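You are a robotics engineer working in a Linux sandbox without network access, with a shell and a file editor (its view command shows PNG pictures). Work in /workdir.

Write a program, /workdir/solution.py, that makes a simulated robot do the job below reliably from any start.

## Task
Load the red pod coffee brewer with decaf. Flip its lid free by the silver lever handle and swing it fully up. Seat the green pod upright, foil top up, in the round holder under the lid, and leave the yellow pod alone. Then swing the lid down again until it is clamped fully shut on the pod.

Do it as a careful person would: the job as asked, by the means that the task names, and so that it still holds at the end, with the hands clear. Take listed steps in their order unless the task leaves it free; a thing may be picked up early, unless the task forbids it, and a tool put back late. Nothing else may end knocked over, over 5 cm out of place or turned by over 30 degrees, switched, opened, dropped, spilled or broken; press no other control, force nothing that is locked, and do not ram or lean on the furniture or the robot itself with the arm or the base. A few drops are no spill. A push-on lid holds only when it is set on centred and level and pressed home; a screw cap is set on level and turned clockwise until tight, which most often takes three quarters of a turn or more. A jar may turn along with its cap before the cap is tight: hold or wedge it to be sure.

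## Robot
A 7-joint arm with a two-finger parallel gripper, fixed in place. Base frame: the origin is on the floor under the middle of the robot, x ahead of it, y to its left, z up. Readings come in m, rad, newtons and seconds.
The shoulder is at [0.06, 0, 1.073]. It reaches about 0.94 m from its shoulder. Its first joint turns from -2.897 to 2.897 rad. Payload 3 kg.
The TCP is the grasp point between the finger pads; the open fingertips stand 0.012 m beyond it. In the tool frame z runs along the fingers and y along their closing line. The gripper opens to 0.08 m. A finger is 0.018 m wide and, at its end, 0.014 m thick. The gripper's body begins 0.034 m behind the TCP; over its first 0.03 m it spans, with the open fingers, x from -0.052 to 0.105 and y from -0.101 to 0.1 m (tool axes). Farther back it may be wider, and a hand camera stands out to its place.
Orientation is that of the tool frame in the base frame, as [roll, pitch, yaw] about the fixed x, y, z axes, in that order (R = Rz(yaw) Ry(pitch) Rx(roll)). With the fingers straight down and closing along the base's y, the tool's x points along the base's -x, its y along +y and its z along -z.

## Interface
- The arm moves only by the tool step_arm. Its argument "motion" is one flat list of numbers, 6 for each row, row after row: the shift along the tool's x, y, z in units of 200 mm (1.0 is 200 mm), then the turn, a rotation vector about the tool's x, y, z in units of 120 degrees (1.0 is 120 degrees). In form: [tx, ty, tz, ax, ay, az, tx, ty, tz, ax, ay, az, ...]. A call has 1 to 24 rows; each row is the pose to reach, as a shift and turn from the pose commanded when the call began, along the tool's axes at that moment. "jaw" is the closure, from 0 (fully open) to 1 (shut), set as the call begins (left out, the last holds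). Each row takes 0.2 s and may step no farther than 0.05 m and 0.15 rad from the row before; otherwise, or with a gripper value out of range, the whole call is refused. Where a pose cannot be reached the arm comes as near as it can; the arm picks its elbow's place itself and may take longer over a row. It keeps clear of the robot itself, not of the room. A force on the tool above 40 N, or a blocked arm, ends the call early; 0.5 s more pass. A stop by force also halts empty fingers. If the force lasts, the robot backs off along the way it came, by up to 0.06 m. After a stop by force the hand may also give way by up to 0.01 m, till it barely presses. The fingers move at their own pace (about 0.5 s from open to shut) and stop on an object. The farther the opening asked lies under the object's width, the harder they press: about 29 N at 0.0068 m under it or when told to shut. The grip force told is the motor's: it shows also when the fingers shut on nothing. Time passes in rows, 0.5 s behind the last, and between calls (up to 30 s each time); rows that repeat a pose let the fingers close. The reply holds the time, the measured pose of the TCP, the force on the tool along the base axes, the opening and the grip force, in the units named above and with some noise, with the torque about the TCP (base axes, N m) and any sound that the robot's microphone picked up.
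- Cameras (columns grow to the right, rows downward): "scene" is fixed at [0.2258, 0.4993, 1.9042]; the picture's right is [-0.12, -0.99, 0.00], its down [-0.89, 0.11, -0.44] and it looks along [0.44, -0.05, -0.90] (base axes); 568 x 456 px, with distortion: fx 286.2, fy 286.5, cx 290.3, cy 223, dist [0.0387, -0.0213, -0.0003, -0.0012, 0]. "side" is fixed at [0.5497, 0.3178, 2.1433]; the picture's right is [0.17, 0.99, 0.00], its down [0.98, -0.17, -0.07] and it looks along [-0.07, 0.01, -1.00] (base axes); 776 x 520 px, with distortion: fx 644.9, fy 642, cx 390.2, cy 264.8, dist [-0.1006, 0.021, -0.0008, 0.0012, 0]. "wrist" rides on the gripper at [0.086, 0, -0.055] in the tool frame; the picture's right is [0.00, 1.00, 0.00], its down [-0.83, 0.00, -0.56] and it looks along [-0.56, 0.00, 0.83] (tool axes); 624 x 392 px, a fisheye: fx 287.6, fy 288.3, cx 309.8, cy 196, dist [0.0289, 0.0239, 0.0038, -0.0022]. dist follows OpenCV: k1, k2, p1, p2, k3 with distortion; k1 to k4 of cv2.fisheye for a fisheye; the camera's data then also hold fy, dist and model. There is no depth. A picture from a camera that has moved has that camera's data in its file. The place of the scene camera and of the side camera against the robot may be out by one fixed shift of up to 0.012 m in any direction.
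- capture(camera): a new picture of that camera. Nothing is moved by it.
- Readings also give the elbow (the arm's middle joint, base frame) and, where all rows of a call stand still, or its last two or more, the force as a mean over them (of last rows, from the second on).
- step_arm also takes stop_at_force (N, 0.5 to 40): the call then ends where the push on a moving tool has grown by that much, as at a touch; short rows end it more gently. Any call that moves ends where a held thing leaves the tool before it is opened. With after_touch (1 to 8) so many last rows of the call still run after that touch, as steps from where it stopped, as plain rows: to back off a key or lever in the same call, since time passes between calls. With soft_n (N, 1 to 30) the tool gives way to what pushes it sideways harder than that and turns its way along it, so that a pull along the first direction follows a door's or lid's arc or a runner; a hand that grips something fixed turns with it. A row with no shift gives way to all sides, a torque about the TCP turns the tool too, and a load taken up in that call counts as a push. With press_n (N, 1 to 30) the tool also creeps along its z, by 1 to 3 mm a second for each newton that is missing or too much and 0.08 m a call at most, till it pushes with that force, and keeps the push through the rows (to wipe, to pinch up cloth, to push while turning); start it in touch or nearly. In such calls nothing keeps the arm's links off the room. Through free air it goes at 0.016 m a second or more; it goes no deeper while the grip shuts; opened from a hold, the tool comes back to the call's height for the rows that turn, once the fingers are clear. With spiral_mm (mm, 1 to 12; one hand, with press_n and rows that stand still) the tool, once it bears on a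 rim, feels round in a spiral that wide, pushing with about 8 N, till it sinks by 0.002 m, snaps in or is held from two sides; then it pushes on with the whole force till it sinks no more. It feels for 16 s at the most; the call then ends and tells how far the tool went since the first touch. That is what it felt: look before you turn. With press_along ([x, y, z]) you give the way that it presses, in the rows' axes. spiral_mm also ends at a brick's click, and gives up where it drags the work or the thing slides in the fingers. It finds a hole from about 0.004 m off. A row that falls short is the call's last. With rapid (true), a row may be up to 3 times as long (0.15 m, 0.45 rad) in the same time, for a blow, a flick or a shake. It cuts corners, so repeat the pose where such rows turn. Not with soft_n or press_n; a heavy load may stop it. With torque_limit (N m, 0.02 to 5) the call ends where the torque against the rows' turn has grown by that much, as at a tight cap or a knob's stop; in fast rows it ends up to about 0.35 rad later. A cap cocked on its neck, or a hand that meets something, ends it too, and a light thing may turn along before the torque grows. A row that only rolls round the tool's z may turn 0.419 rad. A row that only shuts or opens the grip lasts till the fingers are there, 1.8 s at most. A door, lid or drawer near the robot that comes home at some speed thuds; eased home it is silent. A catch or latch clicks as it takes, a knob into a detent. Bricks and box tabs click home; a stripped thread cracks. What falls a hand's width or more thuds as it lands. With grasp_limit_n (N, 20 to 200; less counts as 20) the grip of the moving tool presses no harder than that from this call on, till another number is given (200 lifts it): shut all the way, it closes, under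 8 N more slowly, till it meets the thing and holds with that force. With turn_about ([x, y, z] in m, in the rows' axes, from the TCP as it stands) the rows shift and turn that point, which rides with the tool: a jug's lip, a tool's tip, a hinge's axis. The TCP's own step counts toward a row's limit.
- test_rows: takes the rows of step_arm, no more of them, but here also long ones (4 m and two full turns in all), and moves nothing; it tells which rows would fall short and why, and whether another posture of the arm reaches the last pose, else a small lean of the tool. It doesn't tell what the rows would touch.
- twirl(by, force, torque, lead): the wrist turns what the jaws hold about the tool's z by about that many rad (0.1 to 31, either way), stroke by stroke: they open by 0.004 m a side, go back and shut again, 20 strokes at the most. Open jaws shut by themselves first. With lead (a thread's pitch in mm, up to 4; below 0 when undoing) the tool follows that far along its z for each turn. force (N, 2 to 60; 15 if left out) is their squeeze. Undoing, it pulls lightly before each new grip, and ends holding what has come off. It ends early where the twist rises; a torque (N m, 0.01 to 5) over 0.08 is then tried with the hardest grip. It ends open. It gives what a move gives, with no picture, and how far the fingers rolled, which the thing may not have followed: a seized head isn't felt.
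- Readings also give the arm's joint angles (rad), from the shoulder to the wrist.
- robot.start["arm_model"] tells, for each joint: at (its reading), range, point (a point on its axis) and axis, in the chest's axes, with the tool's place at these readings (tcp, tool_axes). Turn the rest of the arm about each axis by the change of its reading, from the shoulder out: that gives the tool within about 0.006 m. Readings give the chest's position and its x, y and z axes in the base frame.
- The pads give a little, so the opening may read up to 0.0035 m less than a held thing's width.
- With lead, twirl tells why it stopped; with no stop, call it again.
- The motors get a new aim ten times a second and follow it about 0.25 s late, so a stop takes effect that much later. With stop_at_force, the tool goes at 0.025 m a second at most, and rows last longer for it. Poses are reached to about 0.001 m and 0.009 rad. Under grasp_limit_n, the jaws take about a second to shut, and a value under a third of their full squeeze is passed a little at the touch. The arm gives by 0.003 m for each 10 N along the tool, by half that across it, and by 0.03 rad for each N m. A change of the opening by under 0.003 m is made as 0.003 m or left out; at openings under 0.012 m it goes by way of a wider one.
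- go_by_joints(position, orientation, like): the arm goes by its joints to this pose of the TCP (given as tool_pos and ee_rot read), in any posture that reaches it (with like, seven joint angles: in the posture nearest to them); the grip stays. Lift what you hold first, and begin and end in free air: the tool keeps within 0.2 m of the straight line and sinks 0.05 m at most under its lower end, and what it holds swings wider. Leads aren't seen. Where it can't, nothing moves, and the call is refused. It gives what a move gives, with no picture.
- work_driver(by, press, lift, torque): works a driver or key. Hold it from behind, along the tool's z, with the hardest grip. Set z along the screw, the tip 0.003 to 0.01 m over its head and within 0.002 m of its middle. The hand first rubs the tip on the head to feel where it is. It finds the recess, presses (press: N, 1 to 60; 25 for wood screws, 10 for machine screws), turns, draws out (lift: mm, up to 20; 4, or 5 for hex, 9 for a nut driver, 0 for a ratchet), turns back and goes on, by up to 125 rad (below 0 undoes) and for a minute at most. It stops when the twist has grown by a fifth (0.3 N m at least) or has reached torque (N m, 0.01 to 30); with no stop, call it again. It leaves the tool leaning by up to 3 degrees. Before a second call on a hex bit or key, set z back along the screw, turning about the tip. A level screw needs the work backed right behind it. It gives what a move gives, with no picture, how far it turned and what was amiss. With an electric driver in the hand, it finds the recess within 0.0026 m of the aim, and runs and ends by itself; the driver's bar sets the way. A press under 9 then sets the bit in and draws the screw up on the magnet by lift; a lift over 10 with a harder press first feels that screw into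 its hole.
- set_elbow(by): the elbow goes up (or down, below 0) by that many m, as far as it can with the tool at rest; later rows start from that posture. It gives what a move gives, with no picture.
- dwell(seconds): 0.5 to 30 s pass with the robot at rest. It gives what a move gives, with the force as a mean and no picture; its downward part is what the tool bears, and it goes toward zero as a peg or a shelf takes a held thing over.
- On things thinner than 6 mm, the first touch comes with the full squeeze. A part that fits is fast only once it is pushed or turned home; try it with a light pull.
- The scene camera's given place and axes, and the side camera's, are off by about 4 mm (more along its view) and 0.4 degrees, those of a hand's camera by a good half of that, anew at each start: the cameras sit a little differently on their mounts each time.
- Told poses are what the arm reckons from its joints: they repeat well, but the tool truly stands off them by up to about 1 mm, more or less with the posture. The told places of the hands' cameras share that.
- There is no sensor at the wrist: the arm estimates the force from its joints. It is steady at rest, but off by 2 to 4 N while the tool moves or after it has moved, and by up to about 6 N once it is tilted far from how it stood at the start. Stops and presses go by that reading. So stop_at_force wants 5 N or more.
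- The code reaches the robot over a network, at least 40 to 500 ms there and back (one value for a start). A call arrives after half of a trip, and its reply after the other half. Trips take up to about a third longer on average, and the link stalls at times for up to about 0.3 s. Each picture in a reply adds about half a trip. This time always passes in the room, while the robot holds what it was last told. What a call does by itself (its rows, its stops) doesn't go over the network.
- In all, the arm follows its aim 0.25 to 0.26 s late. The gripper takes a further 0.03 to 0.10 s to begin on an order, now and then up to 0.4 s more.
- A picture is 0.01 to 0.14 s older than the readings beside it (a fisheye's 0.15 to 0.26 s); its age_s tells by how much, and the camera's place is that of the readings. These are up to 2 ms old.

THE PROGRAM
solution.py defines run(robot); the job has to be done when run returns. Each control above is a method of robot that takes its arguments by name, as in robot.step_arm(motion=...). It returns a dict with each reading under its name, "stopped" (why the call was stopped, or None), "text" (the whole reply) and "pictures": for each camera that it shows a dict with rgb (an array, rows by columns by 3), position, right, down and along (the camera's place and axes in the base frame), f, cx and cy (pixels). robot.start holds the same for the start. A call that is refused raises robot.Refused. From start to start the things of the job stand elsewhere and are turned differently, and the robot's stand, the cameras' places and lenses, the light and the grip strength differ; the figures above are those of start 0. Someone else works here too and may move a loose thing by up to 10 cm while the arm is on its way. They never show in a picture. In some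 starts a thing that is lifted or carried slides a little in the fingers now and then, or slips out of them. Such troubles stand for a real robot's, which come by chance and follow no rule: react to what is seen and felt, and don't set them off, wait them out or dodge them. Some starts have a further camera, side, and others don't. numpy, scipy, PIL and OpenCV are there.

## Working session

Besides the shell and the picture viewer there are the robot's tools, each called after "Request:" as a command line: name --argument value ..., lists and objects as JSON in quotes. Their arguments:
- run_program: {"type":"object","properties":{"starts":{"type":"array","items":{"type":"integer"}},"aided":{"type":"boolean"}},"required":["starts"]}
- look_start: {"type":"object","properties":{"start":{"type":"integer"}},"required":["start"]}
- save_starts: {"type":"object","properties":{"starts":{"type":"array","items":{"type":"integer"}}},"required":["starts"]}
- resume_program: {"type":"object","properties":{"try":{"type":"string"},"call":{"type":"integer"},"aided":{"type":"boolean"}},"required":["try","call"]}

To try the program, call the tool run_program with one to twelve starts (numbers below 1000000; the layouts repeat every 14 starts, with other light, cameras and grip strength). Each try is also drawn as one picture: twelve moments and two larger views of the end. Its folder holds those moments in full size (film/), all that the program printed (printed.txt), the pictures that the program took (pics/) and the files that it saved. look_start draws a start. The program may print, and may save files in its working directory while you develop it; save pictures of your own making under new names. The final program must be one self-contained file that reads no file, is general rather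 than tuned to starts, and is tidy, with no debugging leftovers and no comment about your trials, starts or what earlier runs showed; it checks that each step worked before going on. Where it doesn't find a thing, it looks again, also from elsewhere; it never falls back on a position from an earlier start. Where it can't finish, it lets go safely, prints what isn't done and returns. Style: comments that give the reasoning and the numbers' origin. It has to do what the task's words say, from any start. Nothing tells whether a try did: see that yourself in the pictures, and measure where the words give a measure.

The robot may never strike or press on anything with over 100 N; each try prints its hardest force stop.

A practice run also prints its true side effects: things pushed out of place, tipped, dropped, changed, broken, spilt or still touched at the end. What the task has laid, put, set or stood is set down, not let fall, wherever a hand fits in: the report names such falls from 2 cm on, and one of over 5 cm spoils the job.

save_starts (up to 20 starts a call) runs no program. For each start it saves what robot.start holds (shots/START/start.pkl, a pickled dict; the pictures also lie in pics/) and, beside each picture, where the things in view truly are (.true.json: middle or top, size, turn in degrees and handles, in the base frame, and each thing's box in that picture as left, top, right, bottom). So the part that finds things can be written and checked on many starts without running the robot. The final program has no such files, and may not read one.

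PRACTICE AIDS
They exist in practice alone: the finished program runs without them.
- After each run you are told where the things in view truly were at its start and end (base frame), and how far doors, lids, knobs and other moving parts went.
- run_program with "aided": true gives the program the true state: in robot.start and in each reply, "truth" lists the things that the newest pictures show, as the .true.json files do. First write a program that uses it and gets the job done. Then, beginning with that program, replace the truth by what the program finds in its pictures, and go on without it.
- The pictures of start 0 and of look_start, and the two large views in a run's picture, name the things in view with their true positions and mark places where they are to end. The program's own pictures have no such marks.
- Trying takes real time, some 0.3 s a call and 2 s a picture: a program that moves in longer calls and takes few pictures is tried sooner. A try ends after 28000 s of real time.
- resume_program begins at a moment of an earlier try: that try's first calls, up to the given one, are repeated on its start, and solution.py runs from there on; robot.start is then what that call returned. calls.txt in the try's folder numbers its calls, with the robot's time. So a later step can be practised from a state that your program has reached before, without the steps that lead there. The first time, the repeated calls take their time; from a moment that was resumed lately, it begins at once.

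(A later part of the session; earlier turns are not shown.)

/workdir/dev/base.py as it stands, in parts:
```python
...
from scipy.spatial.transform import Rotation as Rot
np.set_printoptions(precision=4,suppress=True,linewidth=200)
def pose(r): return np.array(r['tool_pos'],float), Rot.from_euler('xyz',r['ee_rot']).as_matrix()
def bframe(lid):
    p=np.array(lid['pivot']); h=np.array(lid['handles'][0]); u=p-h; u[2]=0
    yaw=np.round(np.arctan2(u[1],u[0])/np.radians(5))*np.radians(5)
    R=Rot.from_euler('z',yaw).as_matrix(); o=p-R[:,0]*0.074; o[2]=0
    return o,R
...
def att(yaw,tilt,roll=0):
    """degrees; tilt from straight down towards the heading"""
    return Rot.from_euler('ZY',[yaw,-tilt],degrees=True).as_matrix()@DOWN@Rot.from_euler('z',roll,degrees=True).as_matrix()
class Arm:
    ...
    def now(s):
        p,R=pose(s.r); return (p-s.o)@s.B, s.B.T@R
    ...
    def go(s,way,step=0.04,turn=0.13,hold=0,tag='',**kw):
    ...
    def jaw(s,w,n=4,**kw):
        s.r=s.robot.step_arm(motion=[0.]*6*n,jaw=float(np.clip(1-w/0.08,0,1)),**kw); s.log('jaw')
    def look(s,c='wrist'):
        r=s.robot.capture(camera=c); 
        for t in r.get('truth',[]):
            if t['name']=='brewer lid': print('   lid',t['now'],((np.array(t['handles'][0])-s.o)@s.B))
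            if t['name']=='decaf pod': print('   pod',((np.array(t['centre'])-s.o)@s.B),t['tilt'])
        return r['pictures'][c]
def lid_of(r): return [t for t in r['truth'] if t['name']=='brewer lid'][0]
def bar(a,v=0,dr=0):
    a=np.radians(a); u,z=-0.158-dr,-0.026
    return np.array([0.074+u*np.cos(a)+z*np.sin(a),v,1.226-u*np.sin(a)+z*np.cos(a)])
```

View /tmp/c.png

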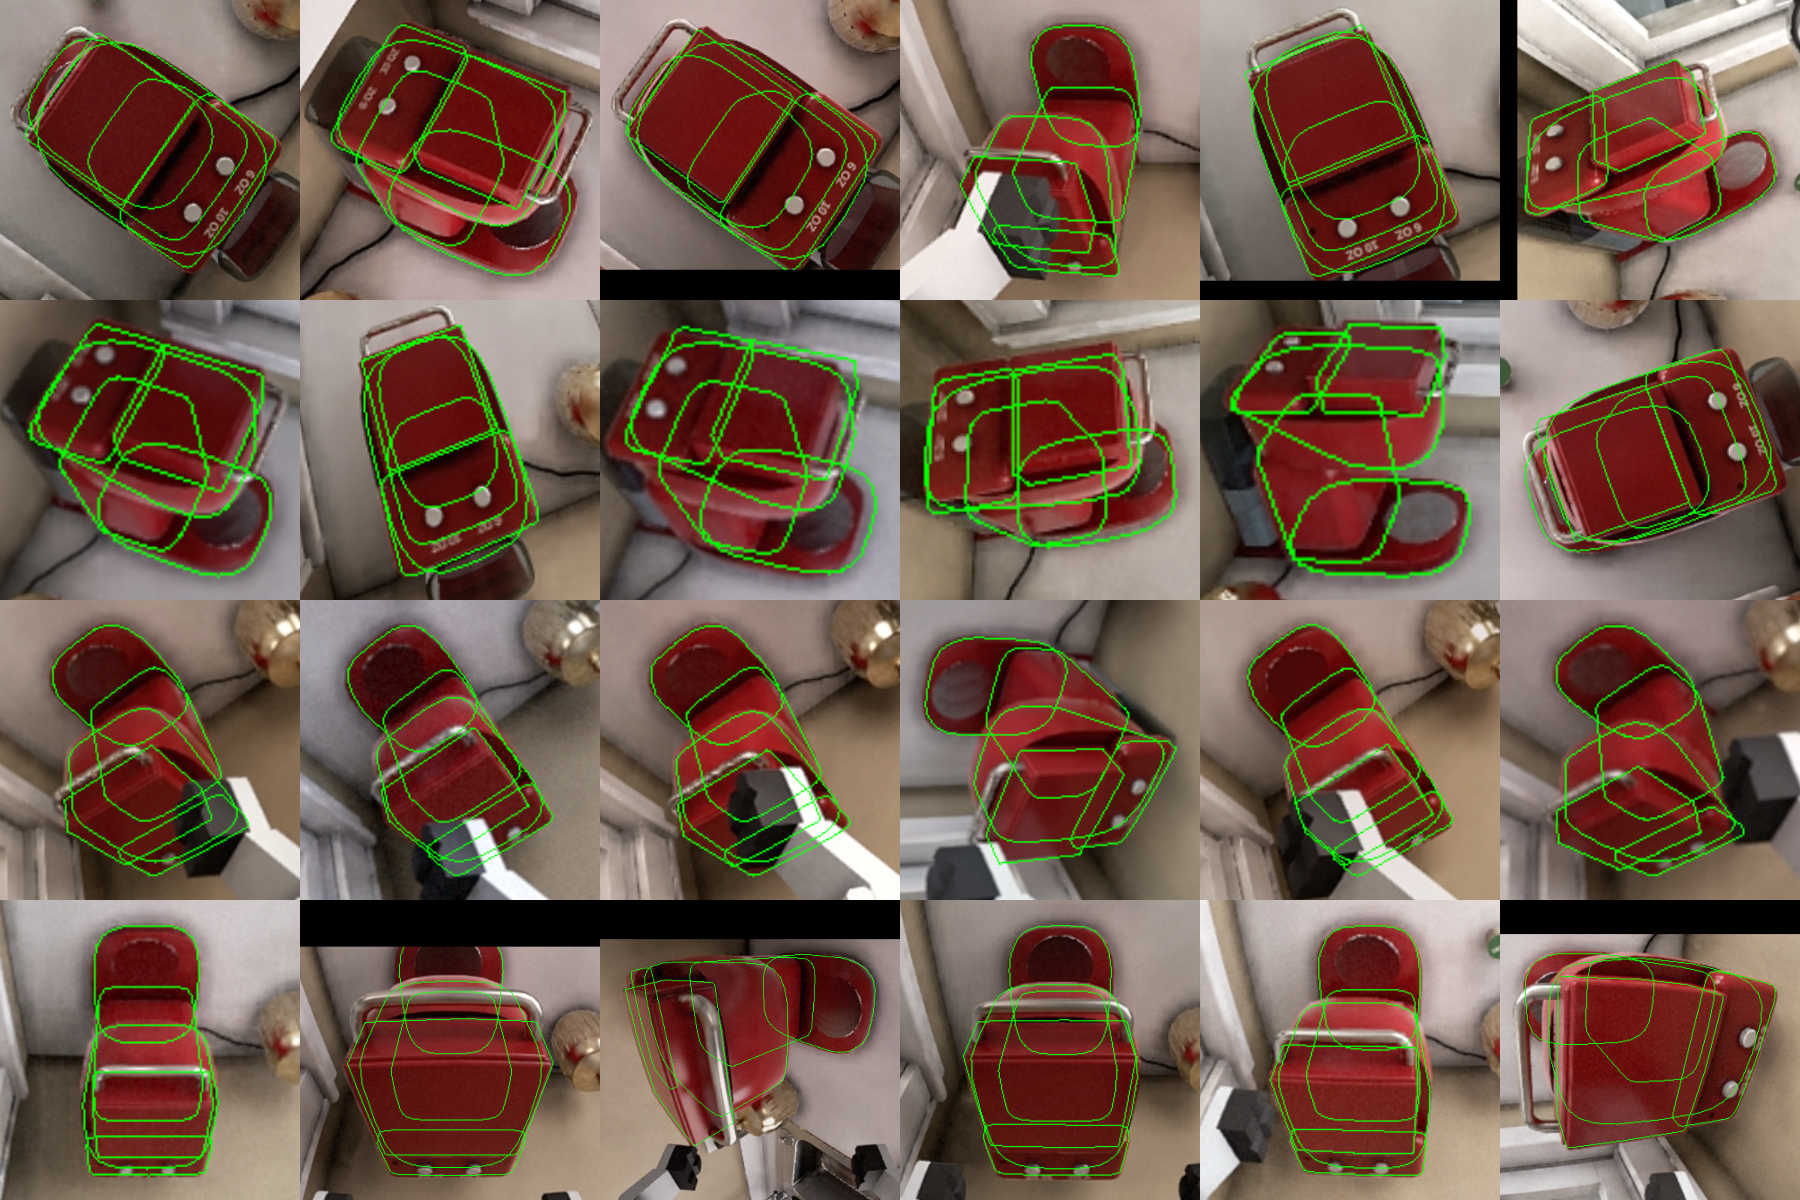

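```bash
cd /workdir; python3 - <<'EOF'
s=open('dev/base.py').read()
s=s.replace("np.set_printoptions(","import builtins\ndef print(*a):\n    with open('log.txt','a') as f: builtins.print(*a,file=f)\nnp.set_printoptions(",1)
open('dev/base.py','w').write(s)
EOF
cat > dev/e4.py <<'EOF'
def thing(r,n):
    l=[t for t in r.get('truth',[]) if t['name']==n]; return l[0] if l else None
def yellow(a,c):
    f=c['rgb'].astype(np.float32); m=((f[...,0]-f[...,2])/(f.sum(2)+20)>0.28)&(f[...,1]>0.55*f[...,0])
    n,l,st,ce=cv2.connectedComponentsWithStats(m.astype(np.uint8)); best=None
    for i in range(1,n):
        x=(ce[i,0]-c['cx'])/c['f']; y=(ce[i,1]-c['cy'])/c['fy']; r=np.hypot(x,y); t=r/(1+0.03*r*r)
        d=np.sin(t)*(x*c['right']+y*c['down'])/r+np.cos(t)*c['along']; P=c['position']+d*(0.941-c['position'][2])/d[2]
        P=(P-a.o)@a.B
        if -0.36<P[0]<0.03 and 0<P[1]<0.4 and st[i,4]>200 and (best is None or st[i,4]>best[0]): best=(st[i,4],P)
    return best[1] if best else np.array([9,9,0.])
def run(robot):
    a=Arm(robot,bframe(lid_of(robot.start)))
    a.go([((-0.3,0.08,1.38),None),((-0.2,0.03,1.38),att(0,15,0))],hold=1); a.look()
    a.go([((-0.06,0.0,1.35),att(0,10,0))],hold=2); a.look()
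    a.go([((-0.07,0.02,1.34),att(0,12,-70))],hold=2); a.look()
    a.go([((-0.07,-0.02,1.34),att(0,12,90))],hold=2); a.look()
    A=att(0,45,90)
    a.go([(bar(0)-0.05*A[:,2],A)],jaw=1-0.024/0.08,hold=2); a.look()
    a.go([(bar(0)-0.002*A[:,2],A)],step=0.01,stop_at_force=8)
    a.jaw(0,n=6,grasp_limit_n=20)
    T=lambda al:att(0,45+10*al/95,90)
    a.go([(bar(al)-0.002*T(al)[:,2],T(al)) for al in list(range(3,94,4))+[95]],hold=2,tag='open')
    A=T(95)
    a.jaw(0.024)
    a.go([(bar(95)-0.05*A[:,2],A)],step=0.025,hold=2); a.look()
    a.go([((-0.12,0.0,1.40),att(0,20,90))],step=0.025)
    a.go([((-0.05,0.0,1.33),att(0,15,0))],jaw=1-0.068/0.08,hold=2); a.look()
    TAU=22; DEEP=0.006
    def where():
        r=robot.capture(camera='wrist'); pod=thing(r,'decaf pod')
        if pod is None: pod=thing(robot.capture(camera='scene'),'decaf pod')
        if pod is None: print('POD lost'); return None,None,r
        P=(np.array(pod['centre'])-a.o)@a.B; p,R=a.now(); print('POD t=%.1f'%r['t'],P,'rel',((P-p)*1000).round(),'tilt',pod['tilt'],'w',r['gripper_width']); return P,pod['tilt'],r
    for attempt in range(4):
        a.go([((-0.17,0.15,1.28),att(0,0,0))],jaw=1-0.068/0.08,hold=2)
        P,tilt,r=where()
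        if P is None or tilt>10 or abs(P[2]-0.92)>0.01: robot.capture(camera='scene'); builtins.print('fell',P,tilt); return
        Y=yellow(a,r['pictures']['wrist']); print('yellow',Y)
        def cost(h):
            d=(Y-P)[:2]@Rot.from_euler('z',h,degrees=True).as_matrix()[:2,:2]
            return abs(h)/300-50*min(0.02,np.hypot(d[0],max(abs(d[1])-0.05,0))-0.033,np.hypot(d[0]+0.1,d[1])-0.055)
        h=min(range(-75,76,15),key=cost); A=att(h,TAU,0); G=P+[0,0,0.0205-DEEP]
        a.go([(np.r_[min(G[0]-0.03,-0.2),G[1],1.12],A),(G+[0,0,0.07],A)],hold=2)
        Q,_,_=where()
        if np.linalg.norm(Q-P)>0.004: print('MOVED'); a.go([(np.r_[min(G[0]-0.03,-0.2),G[1],1.12],A)]); continue
        a.go([(G,A)],step=0.01,stop_at_force=8,hold=1)
        Q,_,_=where()
        if np.linalg.norm(Q-P)>0.004: print('MOVED'); a.go([(G+[0,0,0.05],A),(np.r_[min(G[0]-0.03,-0.2),G[1],1.12],A)]); continue
        a.jaw(0,n=6,grasp_limit_n=20); where()
        ok=a.go([(G+[0,0,0.05],A)],step=0.015); where()
        A=att(0,TAU,0)
        if ok: ok=a.go([((min(G[0],-0.18),G[1],1.08),None),((-0.18,0.05,1.28),A)],step=0.03); where()
        if ok: ok=a.go([((0,0,1.265),A)],step=0.03,hold=2); where()
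        if ok and a.r['gripper_width']>0.03: break
        print('SLIP'); builtins.print('slip'); a.go([(a.now()[0]+[0,0,0.02],None),((-0.2,0.15,max(1.1,a.now()[0][2])),None)])
    else: return
    a.go([((0,0,1.205),A)],step=0.004,stop_at_force=5); where()
    a.jaw(0.062); where()
    a.go([((-0.005,0,1.26),A)],step=0.015)
    a.go([((-0.04,0,1.32),att(0,15,0))],hold=2); where()
EOF
cat dev/base.py dev/e4.py > solution.py
```

```text
(no output)
```

Request:
run_program --starts '[3,5,6,8,9,10,11,12,13,15,18,21]' --aided true

```text
start 3: the program crashed; ended at 42 s after 23 calls; force stops 0; side effects: none; picture: runs/006_start3/film.png
truly, at the start (base frame, m): brewer lid middle [0.59, 0.413, 1.213], turned to -0.0 degrees (shut 0.0, open 95.0); decaf pod middle [0.332, 0.315, 0.92], turned 34.0 degrees; brewer pod holder top [0.595, 0.418, 1.179], turned -45.0 degrees
truly, at the end (base frame, m): brewer lid middle [0.64, 0.464, 1.307], turned to 93.0 degrees (shut 0.0, open 95.0); decaf pod middle [0.332, 0.315, 0.92], turned 34.0 degrees; brewer pod holder top [0.595, 0.418, 1.179], turned -45.0 degrees; small cup button middle [0.667, 0.533, 1.214], slid to -0.0 (shut 0.0, open 0.004); large cup button middle [0.709, 0.49, 1.214], slid to -0.0 (shut 0.0, open 0.004); pod coffee brewer middle [0.66, 0.484, 1.055], turned -45.0 degrees; breakfast blend pod middle [0.219, 0.46, 0.92], turned -135.0 degrees; sugar jar lid middle [0.491, 0.704, 1.055], turned -135.0 degrees; back window middle [0.603, 0.04, 1.315], slid to 0.0 (shut 0.0, open 0.36)
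truly, parts that move: brewer lid turns from 0 (shut) to 95 (open) degrees: -0 at the start, -0 to 94.8 on the way, 93 at the end; back window slides from 0 (shut) to 360 (open) mm: 0 at the start, 0 to 0 on the way, 0 at the end; back window lock turns from 0 (shut) to 100 (open) degrees: 0 at the start, 0 to 0 on the way, 0 at the end; small cup button slides from 0 (shut) to 4 (open) mm: -0 at the start, -0 to -0 on the way, -0 at the end; large cup button slides from 0 (shut) to 4 (open) mm: -0 at the start, -0 to -0 on the way, -0 at the end
Traceback (most recent call last):
  File "solution.py", line 92, in run
    P,tilt,r=where()
             ~~~~~^^
  File "solution.py", line 89, in where
    P=(np.array(pod['centre'])-a.o)@a.B; p,R=a.now(); print('POD t=%.1f'%r['t'],P,'rel',((P-p)*1000).round(),'tilt',pod['tilt'],'w',r['gripper_width']); return P,pod['tilt'],r
                                                                         ~^^^^^
KeyError: 't'

start 5: the program crashed; ended at 38 s after 23 calls; force stops 0; side effects: none; picture: runs/006_start5/film.png
truly, at the start (base frame, m): brewer lid middle [0.709, -0.175, 1.213], turned to -0.0 degrees (shut 0.0, open 95.0); decaf pod middle [0.641, 0.152, 0.92], turned -45.0 degrees
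truly, at the end (base frame, m): brewer lid middle [0.782, -0.175, 1.307], turned to 93.8 degrees (shut 0.0, open 95.0); decaf pod middle [0.641, 0.152, 0.92], turned -45.0 degrees; brewer pod holder top [0.716, -0.175, 1.179], turned -90.0 degrees; small cup button middle [0.848, -0.145, 1.214], slid to -0.0 (shut 0.0, open 0.004); large cup button middle [0.848, -0.205, 1.214], slid to -0.0 (shut 0.0, open 0.004); pod coffee brewer middle [0.809, -0.175, 1.055], turned -90.0 degrees; breakfast blend pod middle [0.48, 0.12, 0.92], turned 180.0 degrees; sugar jar lid middle [0.845, 0.1, 1.055], turned -180.0 degrees; back window middle [0.455, -0.448, 1.315], slid to 0.0 (shut 0.0, open 0.36)
truly, parts that move: brewer lid turns from 0 (shut) to 95 (open) degrees: -0 at the start, -0 to 94.9 on the way, 93.8 at the end; back window slides from 0 (shut) to 360 (open) mm: 0 at the start, 0 to 0 on the way, 0 at the end; back window lock turns from 0 (shut) to 100 (open) degrees: 0 at the start, 0 to 0 on the way, 0 at the end; small cup button slides from 0 (shut) to 4 (open) mm: -0 at the start, -0 to -0 on the way, -0 at the end; large cup button slides from 0 (shut) to 4 (open) mm: -0 at the start, -0 to -0 on the way, -0 at the end
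Traceback (most recent call last):
  File "solution.py", line 92, in run
    P,tilt,r=where()
             ~~~~~^^
  File "solution.py", line 89, in where
    P=(np.array(pod['centre'])-a.o)@a.B; p,R=a.now(); print('POD t=%.1f'%r['t'],P,'rel',((P-p)*1000).round(),'tilt',pod['tilt'],'w',r['gripper_width']); return P,pod['tilt'],r
                                                                         ~^^^^^
KeyError: 't'

start 6: the program crashed; ended at 39 s after 23 calls; force stops 0; side effects: none; picture: runs/006_start6/film.png
truly, at the start (base frame, m): brewer lid middle [0.625, 0.378, 1.213], turned to -0.0 degrees (shut 0.0, open 95.0); decaf pod middle [0.439, 0.476, 0.92], turned 115.0 degrees; back window lock middle [0.631, -0.001, 1.573], turned to 0.0 degrees (shut 0.0, open 100.0); back window middle [0.638, 0.005, 1.315], slid to 0.0 (shut 0.0, open 0.36)
truly, at the end (base frame, m): brewer lid middle [0.676, 0.429, 1.307], turned to 93.6 degrees (shut 0.0, open 95.0); decaf pod middle [0.439, 0.476, 0.92], turned 115.0 degrees; brewer pod holder top [0.63, 0.383, 1.179], turned -45.0 degrees; small cup button middle [0.702, 0.497, 1.214], slid to -0.0 (shut 0.0, open 0.004); large cup button middle [0.745, 0.455, 1.214], slid to -0.0 (shut 0.0, open 0.004); pod coffee brewer middle [0.696, 0.448, 1.055], turned -45.0 degrees; breakfast blend pod middle [0.255, 0.424, 0.92], turned -135.0 degrees; sugar jar lid middle [0.527, 0.668, 1.055], turned -135.0 degrees; back window middle [0.638, 0.005, 1.315], slid to 0.0 (shut 0.0, open 0.36)
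truly, parts that move: brewer lid turns from 0 (shut) to 95 (open) degrees: -0 at the start, -0 to 95 on the way, 93.6 at the end; back window lock turns from 0 (shut) to 100 (open) degrees: 0 at the start, 0 to 0 on the way, 0 at the end; back window slides from 0 (shut) to 360 (open) mm: 0 at the start, 0 to 0 on the way, 0 at the end; small cup button slides from 0 (shut) to 4 (open) mm: -0 at the start, -0 to -0 on the way, -0 at the end; large cup button slides from 0 (shut) to 4 (open) mm: -0 at the start, -0 to -0 on the way, -0 at the end
Traceback (most recent call last):
  File "solution.py", line 92, in run
    P,tilt,r=where()
             ~~~~~^^
  File "solution.py", line 89, in where
    P=(np.array(pod['centre'])-a.o)@a.B; p,R=a.now(); print('POD t=%.1f'%r['t'],P,'rel',((P-p)*1000).round(),'tilt',pod['tilt'],'w',r['gripper_width']); return P,pod['tilt'],r
                                                                         ~^^^^^
KeyError: 't'

start 8: the program crashed; ended at 45 s after 23 calls; force stops 0; side effects: none; picture: runs/006_start8/film.png
truly, at the start (base frame, m): brewer lid middle [0.59, 0.413, 1.213], turned to -0.0 degrees (shut 0.0, open 95.0); decaf pod middle [0.305, 0.436, 0.92], turned 4.0 degrees; brewer pod holder top [0.595, 0.418, 1.179], turned -45.0 degrees
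truly, at the end (base frame, m): brewer lid middle [0.642, 0.465, 1.307], turned to 94.2 degrees (shut 0.0, open 95.0); decaf pod middle [0.305, 0.436, 0.92], turned 4.0 degrees; brewer pod holder top [0.595, 0.418, 1.179], turned -45.0 degrees; small cup button middle [0.667, 0.532, 1.214], slid to -0.0 (shut 0.0, open 0.004); large cup button middle [0.709, 0.49, 1.214], slid to -0.0 (shut 0.0, open 0.004); pod coffee brewer middle [0.66, 0.484, 1.055], turned -45.0 degrees; breakfast blend pod middle [0.219, 0.46, 0.92], turned -135.0 degrees; sugar jar lid middle [0.491, 0.704, 1.055], turned -135.0 degrees; back window middle [0.603, 0.04, 1.315], slid to 0.0 (shut 0.0, open 0.36)
truly, parts that move: brewer lid turns from 0 (shut) to 95 (open) degrees: -0 at the start, -0 to 95 on the way, 94.2 at the end; back window slides from 0 (shut) to 360 (open) mm: 0 at the start, 0 to 0 on the way, 0 at the end; small cup button slides from 0 (shut) to 4 (open) mm: -0 at the start, -0 to -0 on the way, -0 at the end; large cup button slides from 0 (shut) to 4 (open) mm: -0 at the start, -0 to -0 on the way, -0 at the end
Traceback (most recent call last):
  File "solution.py", line 92, in run
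    P,tilt,r=where()
             ~~~~~^^
  File "solution.py", line 89, in where
    P=(np.array(pod['centre'])-a.o)@a.B; p,R=a.now(); print('POD t=%.1f'%r['t'],P,'rel',((P-p)*1000).round(),'tilt',pod['tilt'],'w',r['gripper_width']); return P,pod['tilt'],r
                                                                         ~^^^^^
KeyError: 't'

start 9: the program crashed; ended at 41 s after 23 calls; force stops 0; side effects: none; picture: runs/006_start9/film.png
truly, at the start (base frame, m): brewer lid middle [0.59, 0.343, 1.213], turned to -0.0 degrees (shut 0.0, open 95.0); decaf pod middle [0.426, 0.344, 0.92], turned 21.0 degrees
truly, at the end (base frame, m): brewer lid middle [0.643, 0.395, 1.307], turned to 95.0 degrees (shut 0.0, open 95.0); decaf pod middle [0.426, 0.344, 0.92], turned 21.0 degrees; brewer pod holder top [0.595, 0.347, 1.179], turned -45.0 degrees; small cup button middle [0.667, 0.462, 1.214], slid to -0.0 (shut 0.0, open 0.004); large cup button middle [0.709, 0.419, 1.214], slid to -0.0 (shut 0.0, open 0.004); pod coffee brewer middle [0.66, 0.413, 1.055], turned -45.0 degrees; breakfast blend pod middle [0.219, 0.389, 0.92], turned -135.0 degrees; sugar jar lid middle [0.491, 0.633, 1.055], turned -135.0 degrees; back window middle [0.603, -0.03, 1.315], slid to 0.0 (shut 0.0, open 0.36)
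truly, parts that move: brewer lid turns from 0 (shut) to 95 (open) degrees: -0 at the start, -0 to 95 on the way, 95 at the end; back window slides from 0 (shut) to 360 (open) mm: 0 at the start, 0 to 0 on the way, 0 at the end; small cup button slides from 0 (shut) to 4 (open) mm: -0 at the start, -0 to -0 on the way, -0 at the end; large cup button slides from 0 (shut) to 4 (open) mm: -0 at the start, -0 to -0 on the way, -0 at the end
Traceback (most recent call last):
  File "solution.py", line 92, in run
    P,tilt,r=where()
             ~~~~~^^
  File "solution.py", line 89, in where
    P=(np.array(pod['centre'])-a.o)@a.B; p,R=a.now(); print('POD t=%.1f'%r['t'],P,'rel',((P-p)*1000).round(),'tilt',pod['tilt'],'w',r['gripper_width']); return P,pod['tilt'],r
                                                                         ~^^^^^
KeyError: 't'

start 10: the program crashed; ended at 47 s after 23 calls; force stops 0; side effects: none; picture: runs/006_start10/film.png
truly, at the start (base frame, m): brewer lid middle [0.625, 0.307, 1.213], turned to -0.0 degrees (shut 0.0, open 95.0); decaf pod middle [0.29, 0.281, 0.92], turned 134.0 degrees; back window lock middle [0.631, -0.072, 1.573], turned to 0.0 degrees (shut 0.0, open 100.0); back window middle [0.638, -0.066, 1.315], slid to 0.0 (shut 0.0, open 0.36)
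truly, at the end (base frame, m): brewer lid middle [0.676, 0.358, 1.307], turned to 93.3 degrees (shut 0.0, open 95.0); decaf pod middle [0.29, 0.281, 0.92], turned 134.0 degrees; brewer pod holder top [0.63, 0.312, 1.179], turned -45.0 degrees; small cup button middle [0.702, 0.426, 1.214], slid to -0.0 (shut 0.0, open 0.004); large cup button middle [0.745, 0.384, 1.214], slid to -0.0 (shut 0.0, open 0.004); pod coffee brewer middle [0.696, 0.377, 1.055], turned -45.0 degrees; breakfast blend pod middle [0.255, 0.354, 0.92], turned -135.0 degrees; sugar jar lid middle [0.527, 0.598, 1.055], turned -135.0 degrees; back window middle [0.638, -0.066, 1.315], slid to 0.0 (shut 0.0, open 0.36)
truly, parts that move: brewer lid turns from 0 (shut) to 95 (open) degrees: -0 at the start, -0 to 94.7 on the way, 93.3 at the end; back window lock turns from 0 (shut) to 100 (open) degrees: 0 at the start, 0 to 0 on the way, 0 at the end; back window slides from 0 (shut) to 360 (open) mm: 0 at the start, 0 to 0 on the way, 0 at the end; small cup button slides from 0 (shut) to 4 (open) mm: -0 at the start, -0 to -0 on the way, -0 at the end; large cup button slides from 0 (shut) to 4 (open) mm: -0 at the start, -0 to -0 on the way, -0 at the end
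Traceback (most recent call last):
  File "solution.py", line 92, in run
    P,tilt,r=where()
             ~~~~~^^
  File "solution.py", line 89, in where
    P=(np.array(pod['centre'])-a.o)@a.B; p,R=a.now(); print('POD t=%.1f'%r['t'],P,'rel',((P-p)*1000).round(),'tilt',pod['tilt'],'w',r['gripper_width']); return P,pod['tilt'],r
                                                                         ~^^^^^
KeyError: 't'

start 11: the program crashed; ended at 38 s after 23 calls; force stops 0; side effects: none; picture: runs/006_start11/film.png
truly, at the start (base frame, m): brewer lid middle [0.661, 0.413, 1.213], turned to -0.0 degrees (shut 0.0, open 95.0); decaf pod middle [0.434, 0.472, 0.92], turned -84.0 degrees
truly, at the end (base frame, m): brewer lid middle [0.712, 0.464, 1.307], turned to 93.4 degrees (shut 0.0, open 95.0); decaf pod middle [0.434, 0.472, 0.92], turned -84.0 degrees; brewer pod holder top [0.665, 0.418, 1.179], turned -45.0 degrees; small cup button middle [0.738, 0.532, 1.214], slid to -0.0 (shut 0.0, open 0.004); large cup button middle [0.78, 0.49, 1.214], slid to -0.0 (shut 0.0, open 0.004); pod coffee brewer middle [0.731, 0.484, 1.055], turned -45.0 degrees; breakfast blend pod middle [0.29, 0.46, 0.92], turned -135.0 degrees; sugar jar lid middle [0.562, 0.704, 1.055], turned -135.0 degrees; back window middle [0.674, 0.04, 1.315], slid to 0.0 (shut 0.0, open 0.36)
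truly, parts that move: brewer lid turns from 0 (shut) to 95 (open) degrees: -0 at the start, -0 to 94.7 on the way, 93.4 at the end; back window slides from 0 (shut) to 360 (open) mm: 0 at the start, 0 to 0 on the way, 0 at the end; back window lock turns from 0 (shut) to 100 (open) degrees: 0 at the start, 0 to 0 on the way, 0 at the end; small cup button slides from 0 (shut) to 4 (open) mm: -0 at the start, -0 to -0 on the way, -0 at the end; large cup button slides from 0 (shut) to 4 (open) mm: -0 at the start, -0 to -0 on the way, -0 at the end
Traceback (most recent call last):
  File "solution.py", line 92, in run
    P,tilt,r=where()
             ~~~~~^^
  File "solution.py", line 89, in where
    P=(np.array(pod['centre'])-a.o)@a.B; p,R=a.now(); print('POD t=%.1f'%r['t'],P,'rel',((P-p)*1000).round(),'tilt',pod['tilt'],'w',r['gripper_width']); return P,pod['tilt'],r
                                                                         ~^^^^^
KeyError: 't'

start 12: the program crashed; ended at 46 s after 23 calls; force stops 0; side effects: none; picture: runs/006_start12/film.png
truly, at the start (base frame, m): brewer lid middle [0.625, 0.378, 1.213], turned to -0.0 degrees (shut 0.0, open 95.0); decaf pod middle [0.419, 0.421, 0.92], turned -42.0 degrees; brewer pod holder top [0.63, 0.383, 1.179], turned -45.0 degrees; back window lock middle [0.631, -0.001, 1.573], turned to 0.0 degrees (shut 0.0, open 100.0); back window middle [0.638, 0.005, 1.315], slid to 0.0 (shut 0.0, open 0.36)
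truly, at the end (base frame, m): brewer lid middle [0.677, 0.429, 1.307], turned to 93.8 degrees (shut 0.0, open 95.0); decaf pod middle [0.419, 0.421, 0.92], turned -42.0 degrees; brewer pod holder top [0.63, 0.383, 1.179], turned -45.0 degrees; small cup button middle [0.702, 0.497, 1.214], slid to -0.0 (shut 0.0, open 0.004); pod coffee brewer middle [0.696, 0.448, 1.055], turned -45.0 degrees; breakfast blend pod middle [0.255, 0.424, 0.92], turned -135.0 degrees; sugar jar lid middle [0.527, 0.668, 1.055], turned -135.0 degrees; back window middle [0.638, 0.005, 1.315], slid to 0.0 (shut 0.0, open 0.36)
truly, parts that move: brewer lid turns from 0 (shut) to 95 (open) degrees: -0 at the start, -0 to 95 on the way, 93.8 at the end; back window lock turns from 0 (shut) to 100 (open) degrees: 0 at the start, 0 to 0 on the way, 0 at the end; back window slides from 0 (shut) to 360 (open) mm: 0 at the start, 0 to 0 on the way, 0 at the end; small cup button slides from 0 (shut) to 4 (open) mm: -0 at the start, -0 to -0 on the way, -0 at the end; large cup button slides from 0 (shut) to 4 (open) mm: -0 at the start, -0 to -0 on the way, -0 at the end
Traceback (most recent call last):
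  File "solution.py", line 92, in run
    P,tilt,r=where()
             ~~~~~^^
  File "solution.py", line 89, in where
    P=(np.array(pod['centre'])-a.o)@a.B; p,R=a.now(); print('POD t=%.1f'%r['t'],P,'rel',((P-p)*1000).round(),'tilt',pod['tilt'],'w',r['gripper_width']); return P,pod['tilt'],r
                                                                         ~^^^^^
KeyError: 't'

start 13: the program crashed; ended at 42 s after 23 calls; force stops 0; side effects: none; picture: runs/006_start13/film.png
truly, at the start (base frame, m): brewer lid middle [0.225, 0.659, 1.213], turned to -0.0 degrees (shut 0.0, open 95.0); decaf pod middle [0.055, 0.437, 0.92], turned 166.0 degrees; brewer pod holder top [0.225, 0.666, 1.179], turned 0.0 degrees; back window lock middle [0.497, 0.395, 1.573], turned to 0.0 degrees (shut 0.0, open 100.0); back window middle [0.498, 0.405, 1.315], slid to 0.0 (shut 0.0, open 0.36)
truly, at the end (base frame, m): brewer lid middle [0.225, 0.732, 1.307], turned to 94.0 degrees (shut 0.0, open 95.0); decaf pod middle [0.055, 0.437, 0.92], turned 166.0 degrees; brewer pod holder top [0.225, 0.666, 1.179], turned 0.0 degrees; small cup button middle [0.195, 0.798, 1.214], slid to -0.0 (shut 0.0, open 0.004); large cup button middle [0.255, 0.798, 1.214], slid to -0.0 (shut 0.0, open 0.004); pod coffee brewer middle [0.225, 0.759, 1.055], turned 0.0 degrees; breakfast blend pod middle [-0.07, 0.43, 0.92], turned -90.0 degrees; sugar jar lid middle [-0.05, 0.795, 1.055], turned -90.0 degrees; back window middle [0.498, 0.405, 1.315], slid to 0.0 (shut 0.0, open 0.36)
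truly, parts that move: brewer lid turns from 0 (shut) to 95 (open) degrees: -0 at the start, -0 to 95 on the way, 94 at the end; back window lock turns from 0 (shut) to 100 (open) degrees: 0 at the start, 0 to 0 on the way, 0 at the end; back window slides from 0 (shut) to 360 (open) mm: 0 at the start, 0 to 0 on the way, 0 at the end; small cup button slides from 0 (shut) to 4 (open) mm: -0 at the start, -0 to -0 on the way, -0 at the end; large cup button slides from 0 (shut) to 4 (open) mm: -0 at the start, -0 to -0 on the way, -0 at the end
Traceback (most recent call last):
  File "solution.py", line 92, in run
    P,tilt,r=where()
             ~~~~~^^
  File "solution.py", line 89, in where
    P=(np.array(pod['centre'])-a.o)@a.B; p,R=a.now(); print('POD t=%.1f'%r['t'],P,'rel',((P-p)*1000).round(),'tilt',pod['tilt'],'w',r['gripper_width']); return P,pod['tilt'],r
                                                                         ~^^^^^
KeyError: 't'

start 15: the program crashed; ended at 43 s after 23 calls; force stops 0; side effects: none; picture: runs/006_start15/film.png
truly, at the start (base frame, m): brewer lid middle [0.696, 0.378, 1.213], turned to -0.0 degrees (shut 0.0, open 95.0); decaf pod middle [0.383, 0.288, 0.92], turned 47.0 degrees; brewer pod holder top [0.701, 0.383, 1.179], turned -45.0 degrees
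truly, at the end (base frame, m): brewer lid middle [0.747, 0.429, 1.307], turned to 93.7 degrees (shut 0.0, open 95.0); decaf pod middle [0.383, 0.288, 0.92], turned 47.0 degrees; brewer pod holder top [0.701, 0.383, 1.179], turned -45.0 degrees; small cup button middle [0.773, 0.497, 1.214], slid to -0.0 (shut 0.0, open 0.004); large cup button middle [0.815, 0.455, 1.214], slid to -0.0 (shut 0.0, open 0.004); pod coffee brewer middle [0.766, 0.448, 1.055], turned -45.0 degrees; breakfast blend pod middle [0.325, 0.424, 0.92], turned -135.0 degrees; sugar jar lid middle [0.598, 0.668, 1.055], turned -135.0 degrees; back window middle [0.709, 0.005, 1.315], slid to 0.0 (shut 0.0, open 0.36)
truly, parts that move: brewer lid turns from 0 (shut) to 95 (open) degrees: -0 at the start, -0 to 94.9 on the way, 93.7 at the end; back window slides from 0 (shut) to 360 (open) mm: 0 at the start, 0 to 0 on the way, 0 at the end; back window lock turns from 0 (shut) to 100 (open) degrees: 0 at the start, 0 to 0 on the way, 0 at the end; small cup button slides from 0 (shut) to 4 (open) mm: -0 at the start, -0 to -0 on the way, -0 at the end; large cup button slides from 0 (shut) to 4 (open) mm: -0 at the start, -0 to -0 on the way, -0 at the end
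Traceback (most recent call last):
  File "solution.py", line 92, in run
    P,tilt,r=where()
             ~~~~~^^
  File "solution.py", line 89, in where
    P=(np.array(pod['centre'])-a.o)@a.B; p,R=a.now(); print('POD t=%.1f'%r['t'],P,'rel',((P-p)*1000).round(),'tilt',pod['tilt'],'w',r['gripper_width']); return P,pod['tilt'],r
                                                                         ~^^^^^
KeyError: 't'

start 18: the program crashed; ended at 39 s after 23 calls; force stops 0; side effects: none; picture: runs/006_start18/film.png
truly, at the start (base frame, m): brewer lid middle [0.625, 0.378, 1.213], turned to -0.0 degrees (shut 0.0, open 95.0); decaf pod middle [0.348, 0.286, 0.92], turned -97.0 degrees; brewer pod holder top [0.63, 0.383, 1.179], turned -45.0 degrees
truly, at the end (base frame, m): brewer lid middle [0.677, 0.43, 1.307], turned to 94.1 degrees (shut 0.0, open 95.0); decaf pod middle [0.348, 0.286, 0.92], turned -97.0 degrees; brewer pod holder top [0.63, 0.383, 1.179], turned -45.0 degrees; small cup button middle [0.702, 0.497, 1.214], slid to -0.0 (shut 0.0, open 0.004); large cup button middle [0.745, 0.455, 1.214], slid to -0.0 (shut 0.0, open 0.004); pod coffee brewer middle [0.696, 0.448, 1.055], turned -45.0 degrees; breakfast blend pod middle [0.254, 0.424, 0.92], turned -135.0 degrees; sugar jar lid middle [0.527, 0.668, 1.055], turned -135.0 degrees; back window middle [0.638, 0.005, 1.315], slid to 0.0 (shut 0.0, open 0.36)
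truly, parts that move: brewer lid turns from 0 (shut) to 95 (open) degrees: -0 at the start, -0 to 95 on the way, 94.1 at the end; back window slides from 0 (shut) to 360 (open) mm: 0 at the start, 0 to 0 on the way, 0 at the end; small cup button slides from 0 (shut) to 4 (open) mm: -0 at the start, -0 to -0 on the way, -0 at the end; large cup button slides from 0 (shut) to 4 (open) mm: -0 at the start, -0 to -0 on the way, -0 at the end
Traceback (most recent call last):
  File "solution.py", line 92, in run
    P,tilt,r=where()
             ~~~~~^^
  File "solution.py", line 89, in where
    P=(np.array(pod['centre'])-a.o)@a.B; p,R=a.now(); print('POD t=%.1f'%r['t'],P,'rel',((P-p)*1000).round(),'tilt',pod['tilt'],'w',r['gripper_width']); return P,pod['tilt'],r
                                                                         ~^^^^^
KeyError: 't'

start 21: the program crashed; ended at 44 s after 23 calls; force stops 0; side effects: none; picture: runs/006_start21/film.png
truly, at the start (base frame, m): brewer lid middle [0.696, 0.166, 1.213], turned to -0.0 degrees (shut 0.0, open 95.0); decaf pod middle [0.462, 0.127, 0.92], turned 136.0 degrees; back window lock middle [0.702, -0.213, 1.573], turned to 0.0 degrees (shut 0.0, open 100.0)
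truly, at the end (base frame, m): brewer lid middle [0.748, 0.217, 1.307], turned to 94.0 degrees (shut 0.0, open 95.0); decaf pod middle [0.462, 0.127, 0.92], turned 136.0 degrees; brewer pod holder top [0.701, 0.171, 1.179], turned -45.0 degrees; small cup button middle [0.773, 0.285, 1.214], slid to -0.0 (shut 0.0, open 0.004); large cup button middle [0.815, 0.243, 1.214], slid to -0.0 (shut 0.0, open 0.004); pod coffee brewer middle [0.766, 0.236, 1.055], turned -45.0 degrees; breakfast blend pod middle [0.325, 0.212, 0.92], turned -135.0 degrees; sugar jar lid middle [0.597, 0.456, 1.055], turned -135.0 degrees; back window middle [0.709, -0.207, 1.315], slid to 0.0 (shut 0.0, open 0.36)
truly, parts that move: brewer lid turns from 0 (shut) to 95 (open) degrees: -0 at the start, -0 to 95 on the way, 94 at the end; back window lock turns from 0 (shut) to 100 (open) degrees: 0 at the start, 0 to 0 on the way, 0 at the end; back window slides from 0 (shut) to 360 (open) mm: 0 at the start, 0 to 0 on the way, 0 at the end; small cup button slides from 0 (shut) to 4 (open) mm: -0 at the start, -0 to -0 on the way, -0 at the end; large cup button slides from 0 (shut) to 4 (open) mm: -0 at the start, -0 to -0 on the way, -0 at the end
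Traceback (most recent call last):
  File "solution.py", line 92, in run
    P,tilt,r=where()
             ~~~~~^^
  File "solution.py", line 89, in where
    P=(np.array(pod['centre'])-a.o)@a.B; p,R=a.now(); print('POD t=%.1f'%r['t'],P,'rel',((P-p)*1000).round(),'tilt',pod['tilt'],'w',r['gripper_width']); return P,pod['tilt'],r
                                                                         ~^^^^^
KeyError: 't'
```

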